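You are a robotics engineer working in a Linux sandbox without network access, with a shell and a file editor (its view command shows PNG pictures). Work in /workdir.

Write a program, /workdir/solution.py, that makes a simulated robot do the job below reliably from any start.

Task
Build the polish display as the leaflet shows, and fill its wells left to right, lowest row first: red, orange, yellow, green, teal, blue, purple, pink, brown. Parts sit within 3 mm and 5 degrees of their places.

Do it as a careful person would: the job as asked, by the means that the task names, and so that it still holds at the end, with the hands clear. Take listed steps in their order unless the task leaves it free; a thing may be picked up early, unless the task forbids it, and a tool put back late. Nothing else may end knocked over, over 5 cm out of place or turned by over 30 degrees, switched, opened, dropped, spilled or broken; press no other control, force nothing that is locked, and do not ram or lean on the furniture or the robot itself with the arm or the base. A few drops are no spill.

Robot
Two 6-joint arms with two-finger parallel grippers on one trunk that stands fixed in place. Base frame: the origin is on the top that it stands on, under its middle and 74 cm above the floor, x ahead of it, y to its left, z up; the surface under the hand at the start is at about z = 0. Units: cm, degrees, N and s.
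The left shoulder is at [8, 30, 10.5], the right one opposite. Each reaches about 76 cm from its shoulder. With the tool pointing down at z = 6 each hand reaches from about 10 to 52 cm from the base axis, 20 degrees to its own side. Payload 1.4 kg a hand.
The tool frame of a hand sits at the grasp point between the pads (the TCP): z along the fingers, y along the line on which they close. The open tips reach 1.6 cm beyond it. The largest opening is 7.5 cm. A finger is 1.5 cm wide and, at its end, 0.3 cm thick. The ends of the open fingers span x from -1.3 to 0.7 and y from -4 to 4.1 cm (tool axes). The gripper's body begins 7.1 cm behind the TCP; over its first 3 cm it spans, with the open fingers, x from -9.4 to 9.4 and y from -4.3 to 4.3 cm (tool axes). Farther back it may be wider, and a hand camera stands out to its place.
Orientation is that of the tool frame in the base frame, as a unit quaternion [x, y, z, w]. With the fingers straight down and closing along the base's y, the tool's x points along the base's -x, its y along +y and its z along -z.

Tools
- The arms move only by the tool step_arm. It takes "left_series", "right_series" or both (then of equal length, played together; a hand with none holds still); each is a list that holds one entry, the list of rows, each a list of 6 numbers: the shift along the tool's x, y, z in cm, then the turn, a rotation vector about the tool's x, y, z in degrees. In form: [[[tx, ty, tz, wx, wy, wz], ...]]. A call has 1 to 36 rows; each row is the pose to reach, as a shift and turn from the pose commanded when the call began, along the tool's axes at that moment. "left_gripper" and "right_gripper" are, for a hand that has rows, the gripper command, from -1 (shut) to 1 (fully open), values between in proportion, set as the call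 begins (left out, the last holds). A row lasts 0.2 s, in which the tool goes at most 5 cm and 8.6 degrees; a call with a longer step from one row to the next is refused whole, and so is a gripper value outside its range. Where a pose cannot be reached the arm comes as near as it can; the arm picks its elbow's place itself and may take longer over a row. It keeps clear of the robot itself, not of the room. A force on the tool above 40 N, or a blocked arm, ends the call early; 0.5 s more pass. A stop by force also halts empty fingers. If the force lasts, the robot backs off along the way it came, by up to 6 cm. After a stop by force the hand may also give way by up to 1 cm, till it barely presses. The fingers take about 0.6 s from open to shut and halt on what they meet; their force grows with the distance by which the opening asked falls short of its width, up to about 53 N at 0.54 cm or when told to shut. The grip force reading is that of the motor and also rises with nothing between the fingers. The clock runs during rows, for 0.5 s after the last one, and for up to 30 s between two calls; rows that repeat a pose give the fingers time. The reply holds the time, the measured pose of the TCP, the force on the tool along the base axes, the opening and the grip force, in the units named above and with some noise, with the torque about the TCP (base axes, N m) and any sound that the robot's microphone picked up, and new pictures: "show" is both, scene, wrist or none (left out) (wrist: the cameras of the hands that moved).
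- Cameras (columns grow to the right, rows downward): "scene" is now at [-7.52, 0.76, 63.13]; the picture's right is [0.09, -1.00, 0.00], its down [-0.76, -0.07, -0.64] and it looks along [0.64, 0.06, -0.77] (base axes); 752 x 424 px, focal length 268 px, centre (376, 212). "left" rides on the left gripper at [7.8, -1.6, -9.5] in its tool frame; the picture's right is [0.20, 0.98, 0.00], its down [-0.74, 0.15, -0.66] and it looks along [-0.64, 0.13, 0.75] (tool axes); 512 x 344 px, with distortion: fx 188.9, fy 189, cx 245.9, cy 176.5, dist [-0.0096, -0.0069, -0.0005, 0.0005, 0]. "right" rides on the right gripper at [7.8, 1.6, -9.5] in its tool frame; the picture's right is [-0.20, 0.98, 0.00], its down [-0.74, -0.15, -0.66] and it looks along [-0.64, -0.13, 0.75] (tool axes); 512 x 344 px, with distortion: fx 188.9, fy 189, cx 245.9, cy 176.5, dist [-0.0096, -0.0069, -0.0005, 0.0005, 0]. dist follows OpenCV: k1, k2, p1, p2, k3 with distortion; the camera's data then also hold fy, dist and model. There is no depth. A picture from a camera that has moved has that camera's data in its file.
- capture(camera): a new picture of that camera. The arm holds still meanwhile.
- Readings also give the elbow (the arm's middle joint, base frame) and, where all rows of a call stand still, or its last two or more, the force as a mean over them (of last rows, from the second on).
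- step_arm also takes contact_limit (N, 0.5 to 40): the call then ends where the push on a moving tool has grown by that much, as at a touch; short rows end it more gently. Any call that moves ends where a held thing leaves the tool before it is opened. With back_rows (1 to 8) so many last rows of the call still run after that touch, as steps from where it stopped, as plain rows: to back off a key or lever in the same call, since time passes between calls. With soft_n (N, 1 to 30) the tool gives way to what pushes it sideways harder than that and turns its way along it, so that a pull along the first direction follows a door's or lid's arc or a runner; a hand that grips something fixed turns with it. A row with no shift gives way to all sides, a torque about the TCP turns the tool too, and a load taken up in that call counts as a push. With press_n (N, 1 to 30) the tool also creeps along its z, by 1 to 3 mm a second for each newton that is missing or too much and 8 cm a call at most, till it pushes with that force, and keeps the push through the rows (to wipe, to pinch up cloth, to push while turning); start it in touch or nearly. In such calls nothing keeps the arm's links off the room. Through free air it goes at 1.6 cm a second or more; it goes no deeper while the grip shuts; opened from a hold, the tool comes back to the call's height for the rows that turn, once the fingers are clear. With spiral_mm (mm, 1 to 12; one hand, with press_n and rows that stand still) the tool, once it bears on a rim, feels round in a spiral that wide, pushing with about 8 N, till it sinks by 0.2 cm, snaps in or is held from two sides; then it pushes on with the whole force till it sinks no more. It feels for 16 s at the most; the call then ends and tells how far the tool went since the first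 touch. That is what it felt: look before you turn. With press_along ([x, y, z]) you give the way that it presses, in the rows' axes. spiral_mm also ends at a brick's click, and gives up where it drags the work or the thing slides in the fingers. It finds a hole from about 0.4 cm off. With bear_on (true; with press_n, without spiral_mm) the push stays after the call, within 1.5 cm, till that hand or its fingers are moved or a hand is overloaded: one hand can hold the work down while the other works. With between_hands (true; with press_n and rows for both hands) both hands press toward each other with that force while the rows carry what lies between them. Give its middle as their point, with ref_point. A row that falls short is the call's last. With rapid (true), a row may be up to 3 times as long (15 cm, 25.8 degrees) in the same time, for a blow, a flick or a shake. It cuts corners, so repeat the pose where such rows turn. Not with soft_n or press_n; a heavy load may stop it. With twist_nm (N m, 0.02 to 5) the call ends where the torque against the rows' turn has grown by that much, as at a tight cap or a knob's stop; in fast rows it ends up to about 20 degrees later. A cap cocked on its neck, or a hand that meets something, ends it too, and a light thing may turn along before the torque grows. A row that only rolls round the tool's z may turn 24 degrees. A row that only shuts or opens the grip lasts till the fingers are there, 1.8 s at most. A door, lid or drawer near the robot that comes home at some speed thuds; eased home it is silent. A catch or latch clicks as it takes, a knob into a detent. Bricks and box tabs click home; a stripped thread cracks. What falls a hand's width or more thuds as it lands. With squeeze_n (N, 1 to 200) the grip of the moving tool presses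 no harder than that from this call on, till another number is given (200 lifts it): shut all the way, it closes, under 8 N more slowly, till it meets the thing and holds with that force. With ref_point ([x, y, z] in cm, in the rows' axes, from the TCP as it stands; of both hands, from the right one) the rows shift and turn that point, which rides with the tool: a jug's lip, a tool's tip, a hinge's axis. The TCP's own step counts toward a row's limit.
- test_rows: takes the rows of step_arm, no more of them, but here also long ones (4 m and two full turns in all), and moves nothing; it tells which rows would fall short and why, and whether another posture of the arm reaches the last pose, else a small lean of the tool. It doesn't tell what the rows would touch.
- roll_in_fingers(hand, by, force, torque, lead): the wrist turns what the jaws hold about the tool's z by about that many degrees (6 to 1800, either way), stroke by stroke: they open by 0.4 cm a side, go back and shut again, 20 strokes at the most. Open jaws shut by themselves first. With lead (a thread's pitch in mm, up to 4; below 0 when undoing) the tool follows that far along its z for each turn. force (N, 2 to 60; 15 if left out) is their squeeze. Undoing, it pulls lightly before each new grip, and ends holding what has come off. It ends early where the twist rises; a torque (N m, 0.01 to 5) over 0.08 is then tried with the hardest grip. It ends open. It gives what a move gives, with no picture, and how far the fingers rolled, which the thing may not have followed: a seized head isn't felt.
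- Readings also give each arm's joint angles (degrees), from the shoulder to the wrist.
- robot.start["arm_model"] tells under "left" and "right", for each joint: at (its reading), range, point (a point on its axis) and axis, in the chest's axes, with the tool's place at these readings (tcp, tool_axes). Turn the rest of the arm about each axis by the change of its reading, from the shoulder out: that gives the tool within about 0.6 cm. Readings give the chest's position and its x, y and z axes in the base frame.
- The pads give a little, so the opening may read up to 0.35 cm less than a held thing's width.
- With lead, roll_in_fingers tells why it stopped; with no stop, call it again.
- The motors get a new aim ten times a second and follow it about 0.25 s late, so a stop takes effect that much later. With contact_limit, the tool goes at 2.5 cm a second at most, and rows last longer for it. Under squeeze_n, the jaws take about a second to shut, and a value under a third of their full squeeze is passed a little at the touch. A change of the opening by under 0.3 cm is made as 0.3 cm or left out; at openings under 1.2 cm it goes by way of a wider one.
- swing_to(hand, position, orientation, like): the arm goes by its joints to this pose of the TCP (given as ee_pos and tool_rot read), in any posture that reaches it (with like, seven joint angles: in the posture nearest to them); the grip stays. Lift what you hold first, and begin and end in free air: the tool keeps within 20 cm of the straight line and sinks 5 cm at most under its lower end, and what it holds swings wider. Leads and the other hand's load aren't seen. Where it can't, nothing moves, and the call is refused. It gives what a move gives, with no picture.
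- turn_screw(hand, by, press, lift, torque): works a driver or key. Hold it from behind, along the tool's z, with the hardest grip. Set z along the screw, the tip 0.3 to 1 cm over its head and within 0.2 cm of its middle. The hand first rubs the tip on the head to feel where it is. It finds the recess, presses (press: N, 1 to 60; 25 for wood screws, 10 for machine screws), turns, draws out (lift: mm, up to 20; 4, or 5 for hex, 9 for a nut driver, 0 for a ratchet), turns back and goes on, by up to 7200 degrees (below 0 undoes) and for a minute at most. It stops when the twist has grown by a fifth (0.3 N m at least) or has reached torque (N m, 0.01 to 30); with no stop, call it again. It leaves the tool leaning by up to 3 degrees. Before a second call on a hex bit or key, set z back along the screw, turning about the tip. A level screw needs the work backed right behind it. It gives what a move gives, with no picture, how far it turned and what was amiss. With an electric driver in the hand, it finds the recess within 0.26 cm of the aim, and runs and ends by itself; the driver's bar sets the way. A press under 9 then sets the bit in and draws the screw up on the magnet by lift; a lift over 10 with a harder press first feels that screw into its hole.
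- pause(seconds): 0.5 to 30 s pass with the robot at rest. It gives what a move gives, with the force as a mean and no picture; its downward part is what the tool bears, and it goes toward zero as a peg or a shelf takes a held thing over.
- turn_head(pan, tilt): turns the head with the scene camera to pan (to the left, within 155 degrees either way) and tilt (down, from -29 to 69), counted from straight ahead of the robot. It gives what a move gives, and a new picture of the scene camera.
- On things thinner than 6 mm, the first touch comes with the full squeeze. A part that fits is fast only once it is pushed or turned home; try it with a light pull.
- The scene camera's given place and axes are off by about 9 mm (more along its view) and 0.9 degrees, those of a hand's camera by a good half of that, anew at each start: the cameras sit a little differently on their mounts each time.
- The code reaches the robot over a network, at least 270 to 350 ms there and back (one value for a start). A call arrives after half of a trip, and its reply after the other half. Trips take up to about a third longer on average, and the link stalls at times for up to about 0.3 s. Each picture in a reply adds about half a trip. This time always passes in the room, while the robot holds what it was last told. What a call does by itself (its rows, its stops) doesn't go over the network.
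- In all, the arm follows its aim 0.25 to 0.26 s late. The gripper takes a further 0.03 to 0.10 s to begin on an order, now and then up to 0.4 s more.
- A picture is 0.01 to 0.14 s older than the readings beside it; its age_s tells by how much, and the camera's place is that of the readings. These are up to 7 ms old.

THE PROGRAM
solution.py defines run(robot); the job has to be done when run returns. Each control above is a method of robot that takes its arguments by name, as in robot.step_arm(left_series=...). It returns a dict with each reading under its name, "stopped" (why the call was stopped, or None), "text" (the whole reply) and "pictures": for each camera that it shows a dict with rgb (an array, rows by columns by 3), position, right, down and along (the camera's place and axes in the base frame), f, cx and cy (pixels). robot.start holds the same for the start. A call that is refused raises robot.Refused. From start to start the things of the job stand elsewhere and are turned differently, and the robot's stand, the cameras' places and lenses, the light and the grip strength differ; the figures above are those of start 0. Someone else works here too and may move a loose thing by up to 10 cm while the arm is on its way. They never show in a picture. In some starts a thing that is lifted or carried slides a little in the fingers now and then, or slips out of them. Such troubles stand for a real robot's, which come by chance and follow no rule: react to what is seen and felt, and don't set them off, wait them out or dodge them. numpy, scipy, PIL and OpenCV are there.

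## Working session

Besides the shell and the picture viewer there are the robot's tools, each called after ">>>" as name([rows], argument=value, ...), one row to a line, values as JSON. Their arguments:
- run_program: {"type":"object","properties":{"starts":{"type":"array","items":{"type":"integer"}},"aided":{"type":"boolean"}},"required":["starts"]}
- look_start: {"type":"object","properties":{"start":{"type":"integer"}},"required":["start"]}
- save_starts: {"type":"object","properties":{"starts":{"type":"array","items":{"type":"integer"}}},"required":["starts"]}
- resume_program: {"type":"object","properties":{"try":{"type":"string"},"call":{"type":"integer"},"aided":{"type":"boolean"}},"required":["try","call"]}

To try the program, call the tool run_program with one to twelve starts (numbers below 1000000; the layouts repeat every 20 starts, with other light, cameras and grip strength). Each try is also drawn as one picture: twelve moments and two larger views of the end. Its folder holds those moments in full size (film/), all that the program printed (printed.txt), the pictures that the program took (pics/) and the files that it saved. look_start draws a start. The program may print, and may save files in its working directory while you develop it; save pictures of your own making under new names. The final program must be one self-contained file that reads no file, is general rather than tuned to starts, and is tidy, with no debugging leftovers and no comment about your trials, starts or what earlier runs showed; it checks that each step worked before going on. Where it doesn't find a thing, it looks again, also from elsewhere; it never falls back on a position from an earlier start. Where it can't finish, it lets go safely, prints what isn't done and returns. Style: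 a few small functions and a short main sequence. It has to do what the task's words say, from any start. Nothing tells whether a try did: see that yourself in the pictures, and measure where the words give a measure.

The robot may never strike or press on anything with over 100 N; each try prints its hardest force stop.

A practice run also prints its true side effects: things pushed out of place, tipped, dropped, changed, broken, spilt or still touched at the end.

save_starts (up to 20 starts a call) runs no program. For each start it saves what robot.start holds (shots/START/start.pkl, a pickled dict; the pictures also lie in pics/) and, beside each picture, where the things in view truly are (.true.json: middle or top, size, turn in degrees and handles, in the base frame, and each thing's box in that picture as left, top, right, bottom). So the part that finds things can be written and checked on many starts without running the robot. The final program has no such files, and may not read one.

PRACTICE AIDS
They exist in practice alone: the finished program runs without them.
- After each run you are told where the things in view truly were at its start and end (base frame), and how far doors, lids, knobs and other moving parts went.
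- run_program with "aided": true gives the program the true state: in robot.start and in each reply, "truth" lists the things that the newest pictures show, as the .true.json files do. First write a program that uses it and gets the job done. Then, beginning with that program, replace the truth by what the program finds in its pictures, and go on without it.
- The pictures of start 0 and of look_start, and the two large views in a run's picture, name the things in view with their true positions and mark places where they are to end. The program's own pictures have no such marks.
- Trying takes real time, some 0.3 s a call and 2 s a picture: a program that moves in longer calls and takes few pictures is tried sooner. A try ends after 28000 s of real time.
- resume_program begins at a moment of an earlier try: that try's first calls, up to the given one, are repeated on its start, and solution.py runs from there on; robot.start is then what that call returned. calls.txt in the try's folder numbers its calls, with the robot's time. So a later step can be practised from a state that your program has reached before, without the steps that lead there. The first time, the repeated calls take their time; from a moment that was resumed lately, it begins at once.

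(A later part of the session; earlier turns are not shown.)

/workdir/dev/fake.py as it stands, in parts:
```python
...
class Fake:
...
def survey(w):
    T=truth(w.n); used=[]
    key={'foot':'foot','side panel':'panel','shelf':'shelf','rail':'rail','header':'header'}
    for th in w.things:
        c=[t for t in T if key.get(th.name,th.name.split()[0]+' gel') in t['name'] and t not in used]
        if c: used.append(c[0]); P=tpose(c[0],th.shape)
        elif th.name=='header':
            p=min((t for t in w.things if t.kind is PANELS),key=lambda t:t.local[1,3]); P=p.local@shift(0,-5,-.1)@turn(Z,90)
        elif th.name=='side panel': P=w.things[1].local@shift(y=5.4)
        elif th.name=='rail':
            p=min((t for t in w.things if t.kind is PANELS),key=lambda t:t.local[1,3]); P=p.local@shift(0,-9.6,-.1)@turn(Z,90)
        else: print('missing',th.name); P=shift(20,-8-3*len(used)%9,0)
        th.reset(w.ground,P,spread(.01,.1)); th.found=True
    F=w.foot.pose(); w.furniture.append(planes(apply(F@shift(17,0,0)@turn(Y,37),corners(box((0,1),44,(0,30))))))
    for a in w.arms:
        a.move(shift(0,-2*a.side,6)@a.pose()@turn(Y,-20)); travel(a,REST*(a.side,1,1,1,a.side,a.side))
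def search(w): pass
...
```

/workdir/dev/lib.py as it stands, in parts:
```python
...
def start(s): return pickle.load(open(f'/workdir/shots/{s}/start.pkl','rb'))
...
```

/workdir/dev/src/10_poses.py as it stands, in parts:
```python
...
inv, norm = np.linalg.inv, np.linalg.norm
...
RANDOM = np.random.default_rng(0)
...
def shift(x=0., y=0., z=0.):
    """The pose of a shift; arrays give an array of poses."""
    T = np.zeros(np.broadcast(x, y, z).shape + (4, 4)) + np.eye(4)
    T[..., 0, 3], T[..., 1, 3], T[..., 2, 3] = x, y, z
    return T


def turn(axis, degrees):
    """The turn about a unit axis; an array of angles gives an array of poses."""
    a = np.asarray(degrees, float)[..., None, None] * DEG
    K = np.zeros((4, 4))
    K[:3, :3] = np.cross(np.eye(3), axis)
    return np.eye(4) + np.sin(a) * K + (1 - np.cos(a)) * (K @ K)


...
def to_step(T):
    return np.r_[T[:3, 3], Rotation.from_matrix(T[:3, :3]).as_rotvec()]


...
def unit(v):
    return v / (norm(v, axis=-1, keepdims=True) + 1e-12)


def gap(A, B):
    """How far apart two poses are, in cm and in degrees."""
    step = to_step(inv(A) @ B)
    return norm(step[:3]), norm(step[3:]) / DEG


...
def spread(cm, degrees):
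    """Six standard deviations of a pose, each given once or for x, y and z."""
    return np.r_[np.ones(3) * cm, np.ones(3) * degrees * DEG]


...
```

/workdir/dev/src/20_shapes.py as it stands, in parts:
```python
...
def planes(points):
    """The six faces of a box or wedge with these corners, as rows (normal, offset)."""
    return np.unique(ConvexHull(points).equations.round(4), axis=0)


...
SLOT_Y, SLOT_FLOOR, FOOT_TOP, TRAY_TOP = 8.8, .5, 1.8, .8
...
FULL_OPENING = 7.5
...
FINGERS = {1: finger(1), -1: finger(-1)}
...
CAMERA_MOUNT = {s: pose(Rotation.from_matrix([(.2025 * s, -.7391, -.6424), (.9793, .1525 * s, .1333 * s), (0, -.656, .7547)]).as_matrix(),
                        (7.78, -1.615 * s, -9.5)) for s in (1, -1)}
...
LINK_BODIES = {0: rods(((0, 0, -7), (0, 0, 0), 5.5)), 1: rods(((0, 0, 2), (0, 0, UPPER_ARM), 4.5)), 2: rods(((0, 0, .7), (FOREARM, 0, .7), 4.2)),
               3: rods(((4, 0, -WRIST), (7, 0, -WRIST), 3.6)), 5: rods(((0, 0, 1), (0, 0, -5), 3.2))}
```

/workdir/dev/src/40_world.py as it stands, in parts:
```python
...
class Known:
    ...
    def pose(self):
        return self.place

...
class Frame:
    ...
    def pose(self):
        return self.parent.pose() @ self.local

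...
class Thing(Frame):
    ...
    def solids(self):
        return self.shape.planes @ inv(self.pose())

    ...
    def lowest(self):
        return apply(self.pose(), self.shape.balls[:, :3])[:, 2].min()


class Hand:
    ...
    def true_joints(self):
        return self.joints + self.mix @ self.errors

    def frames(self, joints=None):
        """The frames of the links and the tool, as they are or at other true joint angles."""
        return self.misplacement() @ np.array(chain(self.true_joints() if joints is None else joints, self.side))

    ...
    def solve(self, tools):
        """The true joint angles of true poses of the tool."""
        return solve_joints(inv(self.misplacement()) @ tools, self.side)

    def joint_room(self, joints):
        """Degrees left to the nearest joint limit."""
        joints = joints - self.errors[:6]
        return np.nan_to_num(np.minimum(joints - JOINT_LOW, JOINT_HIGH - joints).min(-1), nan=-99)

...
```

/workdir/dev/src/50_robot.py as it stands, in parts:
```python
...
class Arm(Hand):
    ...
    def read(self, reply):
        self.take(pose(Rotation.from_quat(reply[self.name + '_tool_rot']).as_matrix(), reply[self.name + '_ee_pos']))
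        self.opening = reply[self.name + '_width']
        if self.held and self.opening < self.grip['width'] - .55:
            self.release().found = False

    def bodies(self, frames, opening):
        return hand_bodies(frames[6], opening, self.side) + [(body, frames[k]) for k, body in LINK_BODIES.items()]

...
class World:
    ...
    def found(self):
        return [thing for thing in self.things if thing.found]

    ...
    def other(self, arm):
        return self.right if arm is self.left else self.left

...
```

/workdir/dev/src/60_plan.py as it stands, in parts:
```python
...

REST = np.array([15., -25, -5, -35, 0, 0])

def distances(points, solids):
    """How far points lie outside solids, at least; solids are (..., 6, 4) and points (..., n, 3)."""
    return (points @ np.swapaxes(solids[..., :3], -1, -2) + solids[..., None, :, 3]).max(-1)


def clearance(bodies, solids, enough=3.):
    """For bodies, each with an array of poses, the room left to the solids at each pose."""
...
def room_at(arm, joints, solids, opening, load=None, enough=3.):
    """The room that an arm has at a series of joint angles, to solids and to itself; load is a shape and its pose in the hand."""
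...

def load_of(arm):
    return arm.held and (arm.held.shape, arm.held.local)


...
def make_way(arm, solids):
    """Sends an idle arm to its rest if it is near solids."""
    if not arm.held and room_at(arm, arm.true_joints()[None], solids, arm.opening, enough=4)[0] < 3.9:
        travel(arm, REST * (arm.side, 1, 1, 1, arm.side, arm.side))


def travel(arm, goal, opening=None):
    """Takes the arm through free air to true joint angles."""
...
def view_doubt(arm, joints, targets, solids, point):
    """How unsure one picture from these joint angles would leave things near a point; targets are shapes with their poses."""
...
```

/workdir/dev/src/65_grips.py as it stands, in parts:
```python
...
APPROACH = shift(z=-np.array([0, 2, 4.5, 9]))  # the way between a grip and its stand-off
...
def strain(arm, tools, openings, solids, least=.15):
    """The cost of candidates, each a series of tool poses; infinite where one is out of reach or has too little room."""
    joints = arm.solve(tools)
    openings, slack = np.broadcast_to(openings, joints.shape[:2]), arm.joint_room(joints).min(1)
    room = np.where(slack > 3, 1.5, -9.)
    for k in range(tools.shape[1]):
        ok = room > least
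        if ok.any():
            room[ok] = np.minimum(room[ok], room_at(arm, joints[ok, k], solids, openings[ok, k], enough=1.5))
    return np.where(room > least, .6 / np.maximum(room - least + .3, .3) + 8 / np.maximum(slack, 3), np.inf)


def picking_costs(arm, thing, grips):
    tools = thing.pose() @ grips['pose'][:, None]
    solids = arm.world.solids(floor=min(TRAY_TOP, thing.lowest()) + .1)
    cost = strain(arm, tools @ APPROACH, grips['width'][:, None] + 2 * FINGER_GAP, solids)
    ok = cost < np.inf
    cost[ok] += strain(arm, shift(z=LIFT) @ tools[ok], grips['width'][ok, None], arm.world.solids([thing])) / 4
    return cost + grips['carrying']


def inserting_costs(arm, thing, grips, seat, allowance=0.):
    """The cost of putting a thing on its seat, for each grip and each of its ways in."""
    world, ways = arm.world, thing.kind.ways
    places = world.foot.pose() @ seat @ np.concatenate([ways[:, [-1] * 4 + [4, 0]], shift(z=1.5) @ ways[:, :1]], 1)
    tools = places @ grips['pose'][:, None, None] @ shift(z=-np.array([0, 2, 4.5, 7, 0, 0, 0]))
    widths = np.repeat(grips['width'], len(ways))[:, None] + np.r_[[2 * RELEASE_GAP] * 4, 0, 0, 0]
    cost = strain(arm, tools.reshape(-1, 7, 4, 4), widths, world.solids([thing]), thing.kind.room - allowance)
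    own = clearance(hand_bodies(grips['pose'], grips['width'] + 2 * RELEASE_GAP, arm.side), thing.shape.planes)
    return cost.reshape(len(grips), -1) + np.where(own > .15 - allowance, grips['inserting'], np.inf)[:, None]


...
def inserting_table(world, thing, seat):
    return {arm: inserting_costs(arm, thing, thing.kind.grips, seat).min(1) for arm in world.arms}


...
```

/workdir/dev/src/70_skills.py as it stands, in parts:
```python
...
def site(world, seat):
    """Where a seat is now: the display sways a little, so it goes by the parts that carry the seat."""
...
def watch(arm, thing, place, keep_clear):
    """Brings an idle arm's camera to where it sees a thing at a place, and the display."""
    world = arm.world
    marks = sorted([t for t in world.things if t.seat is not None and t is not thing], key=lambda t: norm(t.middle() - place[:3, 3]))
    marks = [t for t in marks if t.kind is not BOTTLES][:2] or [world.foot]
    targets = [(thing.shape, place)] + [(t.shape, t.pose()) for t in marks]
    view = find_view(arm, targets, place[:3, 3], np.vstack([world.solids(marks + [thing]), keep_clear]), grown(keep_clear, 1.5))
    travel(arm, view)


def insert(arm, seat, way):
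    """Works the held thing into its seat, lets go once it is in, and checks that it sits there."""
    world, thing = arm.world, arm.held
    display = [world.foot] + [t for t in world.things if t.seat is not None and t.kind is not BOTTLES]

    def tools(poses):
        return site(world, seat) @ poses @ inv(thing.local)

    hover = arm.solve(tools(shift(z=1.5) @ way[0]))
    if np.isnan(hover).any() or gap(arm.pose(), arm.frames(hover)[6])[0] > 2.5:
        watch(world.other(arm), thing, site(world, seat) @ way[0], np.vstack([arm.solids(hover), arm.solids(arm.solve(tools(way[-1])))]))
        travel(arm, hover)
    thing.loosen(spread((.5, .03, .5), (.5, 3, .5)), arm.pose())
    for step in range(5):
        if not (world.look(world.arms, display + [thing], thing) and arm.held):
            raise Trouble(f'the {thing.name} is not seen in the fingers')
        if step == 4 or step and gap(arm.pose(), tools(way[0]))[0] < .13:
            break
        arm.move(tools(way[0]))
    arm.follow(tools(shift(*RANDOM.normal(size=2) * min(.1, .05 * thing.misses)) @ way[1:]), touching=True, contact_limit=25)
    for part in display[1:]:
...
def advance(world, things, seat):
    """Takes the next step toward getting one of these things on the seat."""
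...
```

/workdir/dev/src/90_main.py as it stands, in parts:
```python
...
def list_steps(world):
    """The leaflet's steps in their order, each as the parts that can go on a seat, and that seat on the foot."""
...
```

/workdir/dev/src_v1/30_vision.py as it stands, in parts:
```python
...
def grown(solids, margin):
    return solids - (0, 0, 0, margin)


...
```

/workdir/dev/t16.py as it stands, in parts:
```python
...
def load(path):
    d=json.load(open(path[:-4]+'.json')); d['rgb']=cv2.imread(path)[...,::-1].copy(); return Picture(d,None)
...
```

```bash
cd /workdir && cat > dev/why.py <<'EOF'
import sys
ARGS=sys.argv[1:]; __name__='x'
exec(open('/workdir/dev/fake.py').read())
BN=['f+','f-','palm','cam','base','upper','fore','j5','wrist','load']
def explain(arm,q,opening,load=None,without=(),floor=.8):
    w=arm.world; fr=arm.frames(q[None]); B=arm.bodies(fr,opening)+([(load[0],fr[6]@load[1])] if load else []); o=w.other(arm)
    S={'table':w.solids(floor=floor)[:1],'furn':np.array(w.furniture),'other':o.solids(),'self0':LINK_BODIES[0].planes@inv(fr[0][0]),'self1':LINK_BODIES[1].planes@inv(fr[1][0])}
    S.update({t.name+str(i):t.solids() for i,t in enumerate(w.found()) if t is not arm.held and t not in without}); out=[]
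    for bn,b in zip(BN,B):
        for sn,s in S.items():
            if bn=='base' or sn.startswith('self') and bn in('upper','fore'): continue
            out.append((round(float(clearance([b],s)[0]),2),bn,sn))
    return q.round(0),sorted(out)[:3]
_fr=find_route
def find_route(arm,goal,opening,margin):
    r=_fr(arm,goal,opening,margin)
    if r is None and margin<2: print(' from',explain(arm,arm.true_joints(),opening,load_of(arm)),'\n to',explain(arm,goal,opening,load_of(arm)),'\n other',arm.world.other(arm).true_joints().round(0))
    return r
def go(n,upto=99,tries=2):
    global LOG
    rb=Fake(n); w=World(rb); w.n=n; steps=list_steps(w); survey(w)
    for k,(things,seat) in enumerate(steps):
        LOG=[]
        while not any(t.seat is seat for t in things):
            if k==upto or sum(t.misses for t in things)>=tries: print('stuck at',k,things[0].name,LOG); return w,things,seat
            advance(w,[t for t in things if t.seat is None],seat)
    return w,None,None
if ARGS:
  for n in ARGS: print('==',n); go(int(n),tries=1)
EOF
export OMP_NUM_THREADS=1 OPENBLAS_NUM_THREADS=1; python3 dev/why.py 0 10 3 9 17 2 14
```

```text
== 0
 from (array([-15., -25.,  -5., -35.,  -0.,   0.]), [(3.0, 'cam', 'blue bottle12'), (3.0, 'cam', 'brown bottle15'), (3.0, 'cam', 'foot0')]) 
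 to (array([ 33., -17.,  18., -56.,  30., -15.]), [(-2.34, 'cam', 'other'), (1.88, 'wrist', 'other'), (2.15, 'fore', 'other')]) 
 other [-75.  20.  -8. -41.  -4.  -7.]
Trying again: no free way for the right arm.
stuck at 10 teal bottle ['L2.6/30@0']
== 10
 from (array([-15., -25.,  -5., -35.,  -0.,  -0.]), [(3.0, 'cam', 'blue bottle12'), (3.0, 'cam', 'brown bottle15'), (3.0, 'cam', 'foot0')]) 
 to (array([ 35.,   8., -16., -31.,  47.,  50.]), [(-4.36, 'palm', 'other'), (-3.51, 'wrist', 'other'), (-2.38, 'f-', 'other')]) 
 other [-46.  37. -37. -11.  11.  45.]
Trying again: no free way for the right arm.
stuck at 2 shelf ['L4.2/15@0']
== 3
 from (array([-15., -25.,  -5., -35.,   0.,  -0.]), [(3.0, 'cam', 'blue bottle12'), (3.0, 'cam', 'brown bottle15'), (3.0, 'cam', 'foot0')]) 
 to (array([ 40.,  -6.,  -4., -33.,  23.,  60.]), [(-3.83, 'f-', 'other'), (-3.7, 'palm', 'other'), (-0.2, 'f+', 'other')]) 
 other [-47.  32. -28. -13.  12.  50.]
Trying again: no free way for the right arm.
stuck at 3 shelf ['L4.2/15@0']
== 9
 from (array([-15., -25.,  -5., -35.,   0.,  -0.]), [(3.0, 'cam', 'blue bottle12'), (3.0, 'cam', 'brown bottle15'), (3.0, 'cam', 'foot0')]) 
 to (array([ 36.,   7., -19., -25.,  35.,  49.]), [(-4.23, 'palm', 'other'), (-3.75, 'f+', 'other'), (-3.07, 'wrist', 'other')]) 
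 other [-53.  32. -27. -25.  24.  49.]
Trying again: no free way for the right arm.
stuck at 3 shelf ['L4.2/30@1']
== 17
 from (array([-15., -25.,  -5., -35.,   0.,  -0.]), [(3.0, 'cam', 'blue bottle12'), (3.0, 'cam', 'brown bottle15'), (3.0, 'cam', 'foot0')]) 
 to (array([ 33.,   1.,  -2., -46.,  42.,  48.]), [(-4.34, 'palm', 'other'), (-3.68, 'f+', 'other'), (-3.4, 'cam', 'other')]) 
 other [-53.  32. -27. -25.  24.  49.]
Trying again: no free way for the right arm.
stuck at 3 shelf ['L4.2/30@1']
== 2
 from (array([ 40., -55.,  42., -42.,  21., -65.]), [(3.0, 'cam', 'blue bottle12'), (3.0, 'cam', 'brown bottle15'), (3.0, 'cam', 'foot0')]) 
 to (array([ 71.,  -6.,   1., -38., -43., -40.]), [(-0.68, 'palm', 'other'), (0.13, 'f+', 'other'), (0.33, 'cam', 'other')]) 
 other [-63. -31.  42. -66.  -1.  35.]
Trying again: no free way for the right arm.
stuck at 4 shelf ['L4.2/30@-7', 'R1.6/90@3', 'L4.2/30@-1']
== 14
Trying again: no view for the left camera.
stuck at 6 red bottle ['R2.6/30@0']
```

```bash
cd /workdir && python3 - <<'EOF'
def sub(f,a,b):
    s=open(f).read(); assert a in s,(f,a); open(f,'w').write(s.replace(a,b))
f='dev/src/70_skills.py'
sub(f,'''    if np.isnan(hover).any() or gap(arm.pose(), arm.frames(hover)[6])[0] > 2.5:
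        watch(world.other(arm), thing, site(world, seat) @ way[0], np.vstack([arm.solids(hover), arm.solids(arm.solve(tools(way[-1])))]))
        travel(arm, hover)
''','''    swept = np.vstack([arm.solids(hover), arm.solids(arm.solve(tools(way[-1])))])
    make_way(world.other(arm), np.vstack([swept, thing.shape.planes @ inv(site(world, seat) @ way[0])]))
    travel(arm, hover)
    watch(world.other(arm), thing, site(world, seat) @ way[0], swept)
''')
EOF
cat > dev/t17.py <<'EOF'
import sys; sys.argv=sys.argv[:1]
exec(open('/workdir/dev/why.py').read())
_fv=find_view
def find_view(arm,targets,point,solids,keep_clear=None):
    try: return _fv(arm,targets,point,solids,keep_clear)
    except Trouble:
        n=3000
        way = unit(RANDOM.normal(size=(n, 3))); way[:, 2] = -np.abs(way[:, 2])
        right = unit(np.cross(Z, way) + RANDOM.normal(size=(n, 3)) * .3); down = unit(np.cross(way, right))
        cameras = np.tile(np.eye(4), (n, 1, 1))
        cameras[:, :3] = np.stack([np.cross(down, way), down, way, point - way * RANDOM.uniform(15, 42, (n, 1))], -1)
        joints = arm.solve(cameras @ turn(X, RANDOM.uniform(-32, -18, n)) @ inv(CAMERA_MOUNT[arm.side]))
        joints=joints[arm.joint_room(joints)>4]; print(len(joints),point,np.isnan(solids).any(),np.isnan(keep_clear).any())
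        for q in joints[:12]: print(explain(arm,q,arm.opening))
        raise
for n in (14,6,18): go(n,tries=1)
EOF
python3 dev/t17.py
```

```text
Trying again: that grip no longer fits the teal bottle.
stuck at 10 teal bottle []
missing brown bottle
441 [32.33 15.66  7.42] False False
(array([-62., -35.,  38., -46.,  50.,  24.]), [(-6.65, 'j5', 'other'), (-4.48, 'fore', 'other'), (-4.33, 'wrist', 'other')])
(array([ 22., -61.,  45., -37., -53., -14.]), [(-3.3, 'palm', 'other'), (-2.85, 'cam', 'self0'), (-2.53, 'cam', 'self1')])
(array([   7.,    5.,    6.,    3.,  -63., -107.]), [(0.26, 'upper', 'other'), (1.15, 'f-', 'other'), (1.32, 'f+', 'red bottle7')])
(array([-52.,  -2.,  -9.,   4.,  30.,  49.]), [(-2.37, 'cam', 'other'), (-1.83, 'palm', 'other'), (-0.92, 'f+', 'other')])
(array([ -8.,   5.,  -4.,   2., -47., -94.]), [(-1.75, 'palm', 'other'), (-0.62, 'f-', 'red bottle7'), (-0.35, 'f-', 'other')])
(array([-57., -37.,  13.,  -7.,  25.,   9.]), [(-4.95, 'wrist', 'other'), (-4.3, 'palm', 'other'), (-2.23, 'cam', 'other')])
(array([ 11., -22.,   7.,   3., -48., -88.]), [(0.68, 'palm', 'other'), (1.6, 'f-', 'other'), (1.64, 'wrist', 'other')])
(array([-44., -35.,   7.,  -5.,  12., -12.]), [(-4.07, 'palm', 'other'), (-2.92, 'wrist', 'other'), (-2.45, 'f-', 'other')])
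(array([  3., -28.,  23., -22., -49., -68.]), [(0.07, 'f-', 'other'), (0.34, 'palm', 'other'), (0.53, 'wrist', 'other')])
(array([-52., -11.,  -3.,  -8.,  23.,  -8.]), [(-2.97, 'cam', 'other'), (-2.16, 'palm', 'other'), (-0.91, 'f+', 'other')])
(array([-35., -40.,  18., -17.,   5.,  -1.]), [(-2.96, 'palm', 'other'), (-2.08, 'wrist', 'other'), (-1.93, 'f-', 'other')])
(array([-27., -32.,  21., -31.,   2.,   8.]), [(-4.21, 'cam', 'other'), (-1.24, 'f-', 'other'), (-1.2, 'palm', 'other')])
Trying again: no view for the left camera.
stuck at 6 red bottle ['Rc1.4/45@0']
```

```bash
cd /workdir && python3 - <<'EOF'
exec(open('/workdir/dev/lib.py').read())
print(FINGERS[-1].planes[1]); print(FINGERS[1].planes[1])
rb=type('R',(),{'start':start(0)}); w=World(rb); S=w.right.solids(np.array([50,20,-20,-20,20,30.])); print(w.right.frames(np.array([50,20,-20,-20,20,30.]))[:,:3,3])
print(distances(np.array([[8,30,25.]]),S).ravel())
EOF
```

```text
[[-0.63  0.    0.78 -1.14]
 [ 0.   -0.92  0.4  -0.21]
 [ 0.    0.   -1.   -5.  ]
 [-0.   -0.    1.    1.2 ]
 [-0.    1.   -0.08 -0.09]
 [ 1.   -0.    0.03 -0.57]]
[[-0.63 -0.    0.78 -1.14]
 [ 0.   -1.   -0.08 -0.09]
 [-0.   -0.   -1.   -5.  ]
 [ 0.    0.    1.    1.2 ]
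 [-0.    0.92  0.4  -0.21]
 [ 1.    0.    0.03 -0.57]]
[[  6.   -30.    10.5 ]
 [  7.29 -28.47  10.5 ]
 [ 13.09 -21.55  35.31]
 [ 29.31  -2.22  35.31]
 [ 30.93  -0.29  28.36]
 [ 30.93  -0.29  28.36]
 [ 29.46   3.59  11.66]]
[20.64 19.92 19.25 28.7  28.38 29.   20.25 33.26 25.46 41.75 33.06 32.84 33.44 21.75]
```

```bash
cd /workdir && python3 - <<'EOF'
def sub(f,a,b):
    s=open(f).read(); assert a in s,(f,a); open(f,'w').write(s.replace(a,b))
f='dev/src/60_plan.py'
sub(f,"REST = np.array([15., -25, -5, -35, 0, 0])","REST = {side: np.array([15. * side, -25, -5, -35, 0, 0]) for side in (1, -1)}")
sub(f,"travel(arm, REST * (arm.side, 1, 1, 1, arm.side, arm.side))","travel(arm, REST[arm.side])")
sub(f,'''def load_of(arm):''','''def obstacles(arm, without=(), floor=TRAY_TOP):
    """All that an arm must keep clear of once the other has made way."""
    return np.vstack([arm.world.solids(without, floor), arm.world.other(arm).solids(REST[-arm.side], FULL_OPENING)])


def load_of(arm):''')
s=open(f).read(); a=s.index('def find_view')
s=s[:a]+'''def viewpoints(arm, point, near, far, n=4000):
    """Random joint angles at which the hand's camera has a point in the part of its picture that the hand leaves free."""
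    way = unit(RANDOM.normal(size=(n, 3)))
    way[:, 2] = -np.abs(way[:, 2])
    right = unit(np.cross(Z, way) + RANDOM.normal(size=(n, 3)) * .4)
    down = unit(np.cross(way, right))
    cameras = shift(*(point - way * RANDOM.uniform(near, far, (n, 1))).T)
    cameras[:, :3, :3] = np.stack([np.cross(down, way), down, way], -1)
    cameras = cameras @ turn(Y, RANDOM.uniform(-25, 25, n)) @ turn(X, RANDOM.uniform(-32, -15, n))
    joints = arm.solve(cameras @ inv(CAMERA_MOUNT[arm.side]))
    return joints[arm.joint_room(joints) > 4]


def find_view(arm, targets, point, solids):
    """The joint angles from which the hand's camera best sees shapes at their poses, near a point; None if there are none."""
    joints = np.vstack([arm.true_joints(), viewpoints(arm, point, 15, 45)])
    blocking = np.vstack([solids] + [shape.planes @ inv(T) for shape, T in targets])
    joints = joints[room_at(arm, joints, blocking, arm.opening, enough=3.) > 2.9][:60]
    return min(joints, default=None, key=lambda q: view_doubt(arm, q, targets, solids, point) * (1 + norm(q - arm.true_joints()) / 300))


'''
open(f,'w').write(s)
f='dev/src/70_skills.py'
sub(f,'''np.vstack([world.solids(marks + [thing]), keep_clear]), grown(keep_clear, 1.5))
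    travel(arm, view)''','''np.vstack([world.solids(marks + [thing]), grown(keep_clear, .5)]))
    if view is not None:
        travel(arm, view)''')
f='dev/src/65_grips.py'
sub(f,"    return np.where(room > least, .6 / np.maximum(room - least + .3, .3) + 8 / np.maximum(slack, 3), np.inf)",
"    twist = ((joints[:, 0, 4:] / 80) ** 2).sum(1)\n    return np.where(room > least, .6 / np.maximum(room - least + .3, .3) + 8 / np.maximum(slack, 3) + twist, np.inf)")
sub(f,"solids = arm.world.solids(floor=min(TRAY_TOP, thing.lowest()) + .1)","solids = obstacles(arm, floor=min(TRAY_TOP, thing.lowest()) + .1)")
sub(f,"grips['width'][ok, None], arm.world.solids([thing])) / 4","grips['width'][ok, None], obstacles(arm, [thing])) / 4")
sub(f,"widths, world.solids([thing]), thing.kind.room - allowance)","widths, obstacles(arm, [thing]), thing.kind.room - allowance)")
sub('dev/fake.py',"REST*(a.side,1,1,1,a.side,a.side)","REST[a.side]")
EOF
cat > dev/t18.py <<'EOF'
import sys; N=list(map(int,sys.argv[1:])); sys.argv=sys.argv[:1]
exec(open('/workdir/dev/why.py').read())
from collections import Counter
for n in N:
    print('==',n); w,things,seat=go(n,tries=1)
    if not things: continue
    th=min([t for t in things if t.seat is None],key=lambda t:-t.misses); print(th.name,to_step(th.pose())/spread(1,1),th.pose()[:3,2],'foot',w.foot.pose()[:2,3]); g=th.kind.grips; ins=inserting_table(w,th,seat)
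    for a in w.arms:
        pc=picking_costs(a,th,g); pit=np.degrees(np.arccos(-g['pose'][:,2,2])).round()
        print(a.name,'pick',Counter(zip(g['width'][pc<np.inf].tolist(),pit[pc<np.inf].tolist())),'ins',Counter(zip(g['width'][ins[a]<np.inf].tolist(),pit[ins[a]<np.inf].tolist())))
        if not np.isfinite(pc).any():
            q=a.solve(th.pose()@g['pose']); ok=np.flatnonzero((a.joint_room(q)>3)&((th.pose()@g['pose'])[:,2,2]<-.3)); print('  ik',len(ok))
            for i in ok[::max(1,len(ok)//5)]: print('  ',g['width'][i],explain(a,q[i],g['width'][i]+1.4,floor=th.lowest()+.1),a.joint_room(a.solve(th.pose()@g['pose'][i]@APPROACH)))
EOF
python3 dev/t18.py 1 5 7 11 16 13 19
```

```text
== 1
Trying again: no grip fits the red bottle.
stuck at 6 red bottle []
red bottle [ 54.82 -29.39   1.3  -65.59  71.57  65.59] [0.09 1.   0.  ] foot [37.9 15.2]
left pick Counter() ins Counter({(1.4, 45.0): 20, (1.4, 75.0): 16, (1.4, 30.0): 16, (1.4, 15.0): 16, (1.4, 60.0): 12, (1.4, 0.0): 8, (2.6, 60.0): 4, (2.6, 45.0): 4, (2.6, 30.0): 4, (2.6, 15.0): 4, (2.6, 0.0): 4})
  ik 10
   1.4 (array([-55.,  80., -72., -64.,  45., 115.]), [(-2.87, 'wrist', 'blue bottle12'), (-1.03, 'wrist', 'yellow bottle9'), (-1.02, 'f+', 'yellow bottle9')]) [ 3.18  2.07  0.54 -2.67]
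   1.4 (array([-47.,  69., -43., -97.,   9., 105.]), [(-3.07, 'palm', 'table'), (-1.94, 'f+', 'table'), (-0.92, 'palm', 'yellow bottle9')]) [13.02 12.9  12.75 12.43]
   1.4 (array([-51.,  71., -51., -86.,  28., 108.]), [(-2.13, 'palm', 'table'), (-1.67, 'wrist', 'yellow bottle9'), (-1.16, 'f+', 'table')]) [9.85 9.4  8.79 7.52]
   1.4 (array([-55.,  78., -65., -83.,  17., -72.]), [(-3.07, 'wrist', 'blue bottle12'), (-1.57, 'palm', 'table'), (-1.27, 'palm', 'yellow bottle9')]) [12.86 27.25 39.94 46.86]
   1.4 (array([-45.,  71., -58., -80., -26., -60.]), [(-3.52, 'cam', 'table'), (-1.38, 'palm', 'yellow bottle9'), (-0.63, 'f-', 'table')]) [20.24 31.15 41.65 56.1 ]
right pick Counter() ins Counter({(1.4, 45.0): 16, (1.4, 60.0): 8, (1.4, 75.0): 8, (2.6, 60.0): 4})
  ik 138
   2.6 (array([-12.,  62., -58.,   8.,  59., 104.]), [(-2.61, 'cam', 'table'), (0.48, 'f+', 'table'), (0.48, 'f-', 'table')]) [  3.35  -4.69 -20.03 -99.  ]
   2.6 (array([ -8.,  55., -52.,  -1.,  15., -87.]), [(0.66, 'f+', 'table'), (0.66, 'f-', 'table'), (0.7, 'f+', 'red bottle7')]) [ 13.19   8.48   1.57 -99.  ]
   1.4 (array([  -9.,   38.,   23., -128.,   34.,  -88.]), [(-3.24, 'palm', 'table'), (-2.1, 'f-', 'table'), (-1.4, 'wrist', 'green bottle10')]) [29.77 30.63 31.87 31.99]
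   1.4 (array([ 25.,  59., -37., -30., -60.,  45.]), [(-4.05, 'palm', 'table'), (-2.86, 'f+', 'table'), (-1.19, 'palm', 'yellow bottle9')]) [28.35 28.12 28.   13.51]
   1.4 (array([ 18.,  44., -28., -31., -23.,  67.]), [(-0.74, 'f+', 'table'), (-0.51, 'palm', 'yellow bottle9'), (0.37, 'f+', 'red bottle7')]) [42.61 39.58 35.51 27.44]
   1.4 (array([ -4.,  54., -49.,  -5.,  15., -91.]), [(-0.21, 'f+', 'table'), (-0.21, 'f-', 'table'), (0.1, 'f+', 'red bottle7')]) [ 16.8   12.47   6.37 -11.92]
== 5
Trying again: no grip fits the yellow bottle.
stuck at 8 yellow bottle []
yellow bottle [ 55.19 -26.32   1.3   74.41  65.83 -74.41] [-0.12 -0.99  0.  ] foot [35.3  1.4]
left pick Counter() ins Counter({(1.4, 45.0): 20, (1.4, 60.0): 16, (1.4, 30.0): 16, (1.4, 15.0): 16, (1.4, 75.0): 12, (2.6, 45.0): 8, (2.6, 30.0): 8, (2.6, 15.0): 8, (2.6, 60.0): 4})
  ik 0
right pick Counter() ins Counter({(1.4, 75.0): 16, (1.4, 45.0): 12, (1.4, 60.0): 8, (1.4, 30.0): 8, (1.4, 15.0): 8, (2.6, 60.0): 4, (2.6, 45.0): 4, (2.6, 30.0): 4, (2.6, 15.0): 4})
  ik 146
   2.6 (array([  2.,  57., -62.,   7., -15., -99.]), [(0.02, 'cam', 'furn'), (0.66, 'f+', 'table'), (0.66, 'f-', 'table')]) [  4.39  -1.99 -99.   -99.  ]
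   2.6 (array([  2.,  55., -57.,   0.,  15.,  80.]), [(0.66, 'f+', 'table'), (0.66, 'f-', 'table'), (0.7, 'f+', 'yellow bottle9')]) [ 11.49   6.51  -1.33 -99.  ]
   1.4 (array([-19.,  66., -57.,   3.,  44., -73.]), [(-1.36, 'palm', 'table'), (-1.13, 'palm', 'green bottle10'), (-0.74, 'f+', 'table')]) [  9.04   3.05  -6.3  -99.  ]
   1.4 (array([ 14.,  48., -30., -27., -36.,  66.]), [(-0.86, 'palm', 'furn'), (-0.76, 'f+', 'table'), (-0.26, 'palm', 'table')]) [39.15 35.45 30.53 20.88]
   1.4 (array([-22.,  55., -20., -53.,  68., -61.]), [(-6.03, 'palm', 'table'), (-4.64, 'f-', 'table'), (-2.51, 'wrist', 'green bottle10')]) [19.87 19.26 18.8  18.94]
   1.4 (array([  -7.,   30.,   35., -132.,   30.,   90.]), [(-2.33, 'wrist', 'purple bottle13'), (-2.21, 'cam', 'green bottle10'), (-1.57, 'palm', 'table')]) [28.08 27.26 26.07 21.07]
== 7
Trying again: no grip fits the yellow bottle.
stuck at 8 yellow bottle []
yellow bottle [ 55.14 -25.7    1.2   68.55  69.75 -68.55] [ 0.02 -1.    0.  ] foot [35.5 14.3]
left pick Counter() ins Counter({(1.4, 75.0): 12, (1.4, 45.0): 12, (1.4, 60.0): 8, (1.4, 30.0): 8, (1.4, 15.0): 8, (2.6, 60.0): 4, (2.6, 45.0): 4, (2.6, 30.0): 4, (2.6, 15.0): 4, (2.6, 0.0): 4, (1.4, 0.0): 4})
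  ik 0
right pick Counter() ins Counter({(1.4, 75.0): 20, (1.4, 45.0): 20, (1.4, 30.0): 16, (1.4, 60.0): 12, (2.6, 45.0): 8, (2.6, 30.0): 8, (2.6, 15.0): 8, (2.6, 60.0): 4, (1.4, 15.0): 4})
  ik 129
   2.6 (array([  3.,  57., -62.,   5., -15., -92.]), [(0.66, 'f+', 'table'), (0.66, 'f-', 'table'), (0.7, 'f+', 'yellow bottle9')]) [  6.58   0.64 -99.   -99.  ]
   2.6 (array([-11.,  65., -64.,   6.,  29., -76.]), [(0.12, 'f+', 'table'), (0.12, 'f-', 'table'), (0.7, 'f+', 'yellow bottle9')]) [  5.55  -1.06 -99.   -99.  ]
   1.4 (array([ -7.,  33., -13., -42.,   3., -83.]), [(-0.18, 'f-', 'table'), (0.55, 'f+', 'yellow bottle9'), (0.57, 'f-', 'yellow bottle9')]) [35.26 35.39 35.56 35.89]
   1.4 (array([ -7.,  35., -16., -37.,  33.,  99.]), [(-0.76, 'f+', 'table'), (0.21, 'f+', 'yellow bottle9'), (0.21, 'f-', 'yellow bottle9')]) [19.07 17.42 15.27 11.2 ]
   1.4 (array([-21.,  65., -43., -24.,  69., -42.]), [(-6.03, 'palm', 'table'), (-4.64, 'f-', 'table'), (-0.76, 'f+', 'table')]) [18.72 18.78 15.37 -7.28]
   1.4 (array([  13.,   35.,   27., -127.,  -26.,   85.]), [(-2.13, 'palm', 'table'), (-1.26, 'cam', 'green bottle10'), (-1.16, 'f+', 'table')]) [32.85 33.51 34.46 27.59]
== 11
Trying again: no grip fits the green bottle.
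stuck at 9 green bottle []
green bottle [ 55.77 -17.1    1.3  -71.49  67.84  71.49] [-0.05  1.    0.  ] foot [36.6 14.2]
left pick Counter() ins Counter({(1.4, 75.0): 20, (1.4, 45.0): 12, (1.4, 30.0): 12, (1.4, 60.0): 8, (1.4, 15.0): 8, (2.6, 75.0): 4, (2.6, 60.0): 4, (2.6, 45.0): 4, (2.6, 30.0): 4})
  ik 24
   1.4 (array([ -45.,   52.,  -11., -105.,   29.,  109.]), [(-4.5, 'fore', 'other'), (-1.94, 'palm', 'table'), (-0.98, 'f+', 'table')]) [9.11 8.53 7.73 6.03]
   1.4 (array([ -49.,   55.,  -18., -107.,   19.,  -71.]), [(-4.93, 'fore', 'other'), (-1.41, 'palm', 'table'), (-0.72, 'f-', 'table')]) [46.53 46.81 47.19 47.99]
   1.4 (array([-52.,  62., -35., -90.,  36., -67.]), [(-4.02, 'fore', 'other'), (-1.26, 'palm', 'table'), (-0.88, 'f-', 'table')]) [42.91 49.25 49.68 46.76]
   1.4 (array([-41.,  50., -22., -87.,  -9., -60.]), [(-4.43, 'fore', 'other'), (-0.9, 'cam', 'table'), (-0.68, 'f-', 'table')]) [56.   57.86 57.61 57.09]
   1.4 (array([-41.,  51., -24., -87.,  -9., -60.]), [(-4.51, 'fore', 'other'), (-1.15, 'cam', 'table'), (-0.93, 'f-', 'table')]) [54.43 57.91 57.66 57.15]
   1.4 (array([-38.,  59., -50., -54., -21., -50.]), [(-4.83, 'fore', 'other'), (-0.68, 'f-', 'table'), (-0.44, 'fore', 'side panel1')]) [27.54 33.59 39.75 48.16]
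right pick Counter() ins Counter({(1.4, 75.0): 16, (1.4, 45.0): 12, (2.6, 75.0): 4, (2.6, 60.0): 4})
  ik 112
   2.6 (array([  2.,  62., -59.,  -2.,  60.,  91.]), [(-2.61, 'cam', 'table'), (0.48, 'f+', 'table'), (0.48, 'f-', 'table')]) [ 13.71   6.05  -6.23 -99.  ]
   2.6 (array([  6.,  60., -60.,  -2.,  45.,  86.]), [(0.14, 'f+', 'table'), (0.14, 'f-', 'table'), (0.7, 'f+', 'green bottle10')]) [ 13.99   8.19  -1.08 -99.  ]
   1.4 (array([  13.,   36.,   24., -129.,    6.,  -94.]), [(-2.13, 'palm', 'table'), (-1.94, 'wrist', 'blue bottle12'), (-1.2, 'fore', 'purple bottle13')]) [24.09 24.21 24.38 24.74]
   1.4 (array([ 34.,  43., -15., -61., -35.,  64.]), [(-0.98, 'f+', 'table'), (0.09, 'palm', 'table'), (0.35, 'f+', 'green bottle10')]) [52.99 52.2  51.19 49.36]
   1.4 (array([ 16.,  37., -18., -48.,  24.,  76.]), [(-0.76, 'f+', 'table'), (0.39, 'f-', 'green bottle10'), (0.42, 'f+', 'green bottle10')]) [41.66 40.64 39.3  36.67]
   1.4 (array([  6.,  61., -56.,  -7.,  30., -94.]), [(-0.23, 'f+', 'table'), (-0.23, 'f-', 'table'), (0.1, 'f+', 'green bottle10')]) [ 18.62  14.25   7.95 -99.  ]
== 16
Trying again: no grip fits the green bottle.
stuck at 9 green bottle []
green bottle [ 55.66 -28.3    1.3   70.02  68.81 -70.02] [-0.02 -1.    0.  ] foot [34.9  8.1]
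left pick Counter() ins Counter({(1.4, 75.0): 20, (1.4, 45.0): 20, (1.4, 30.0): 16, (1.4, 60.0): 12, (1.4, 15.0): 12, (2.6, 75.0): 4, (2.6, 60.0): 4, (2.6, 45.0): 4, (2.6, 30.0): 4, (2.6, 15.0): 4, (1.4, 90.0): 4})
  ik 0
right pick Counter() ins Counter({(1.4, 75.0): 16, (1.4, 45.0): 12, (2.6, 45.0): 8, (2.6, 30.0): 8, (1.4, 60.0): 8, (2.6, 75.0): 4, (2.6, 60.0): 4})
  ik 119
   2.6 (array([ -0.,  59., -65.,   7., -15., -91.]), [(0.66, 'f+', 'table'), (0.66, 'f-', 'table'), (0.7, 'f+', 'green bottle10')]) [  5.06  -1.57 -99.   -99.  ]
   1.4 (array([  2.,  60., -64.,   6., -30., -93.]), [(0.21, 'f+', 'green bottle10'), (0.21, 'f+', 'table'), (0.21, 'f-', 'green bottle10')]) [  5.29  -1.38 -99.   -99.  ]
   1.4 (array([ 12.,  44., -23., -36., -34.,  76.]), [(-0.36, 'f+', 'table'), (-0.17, 'f-', 'green bottle10'), (-0.12, 'f+', 'green bottle10')]) [42.34 44.   39.79 30.92]
   1.4 (array([ -4.,  22.,  16., -84., -13., -88.]), [(-0.64, 'f-', 'table'), (0.32, 'f+', 'green bottle10'), (0.32, 'f-', 'green bottle10')]) [30.34 29.83 29.13 27.66]
   1.4 (array([ 15.,  46., -11., -65., -55.,  70.]), [(-4.05, 'palm', 'table'), (-2.86, 'f+', 'table'), (-0.21, 'f+', 'green bottle10')]) [32.99 32.   30.87 29.23]
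   1.4 (array([   9.,   35.,   26., -127.,  -24.,   86.]), [(-2.52, 'wrist', 'blue bottle12'), (-2.13, 'palm', 'table'), (-1.16, 'f+', 'table')]) [32.18 32.8  33.67 27.8 ]
== 13
Trying again: no grip fits the shelf.
stuck at 4 shelf []
shelf [34.9 34.   0.8  0.   0.  96. ] [0. 0. 1.] foot [37.4 13.4]
left pick Counter({(4.2, 0.0): 10, (4.2, 15.0): 5, (4.2, 30.0): 3}) ins Counter()
right pick Counter() ins Counter()
  ik 0
== 19
Trying again: no grip fits the shelf.
stuck at 4 shelf []
shelf [34.8 32.3  0.8  0.   0.  85. ] [0. 0. 1.] foot [38.  12.4]
left pick Counter({(4.2, 0.0): 10, (4.2, 15.0): 5, (4.2, 30.0): 3}) ins Counter()
right pick Counter() ins Counter()
  ik 0
```

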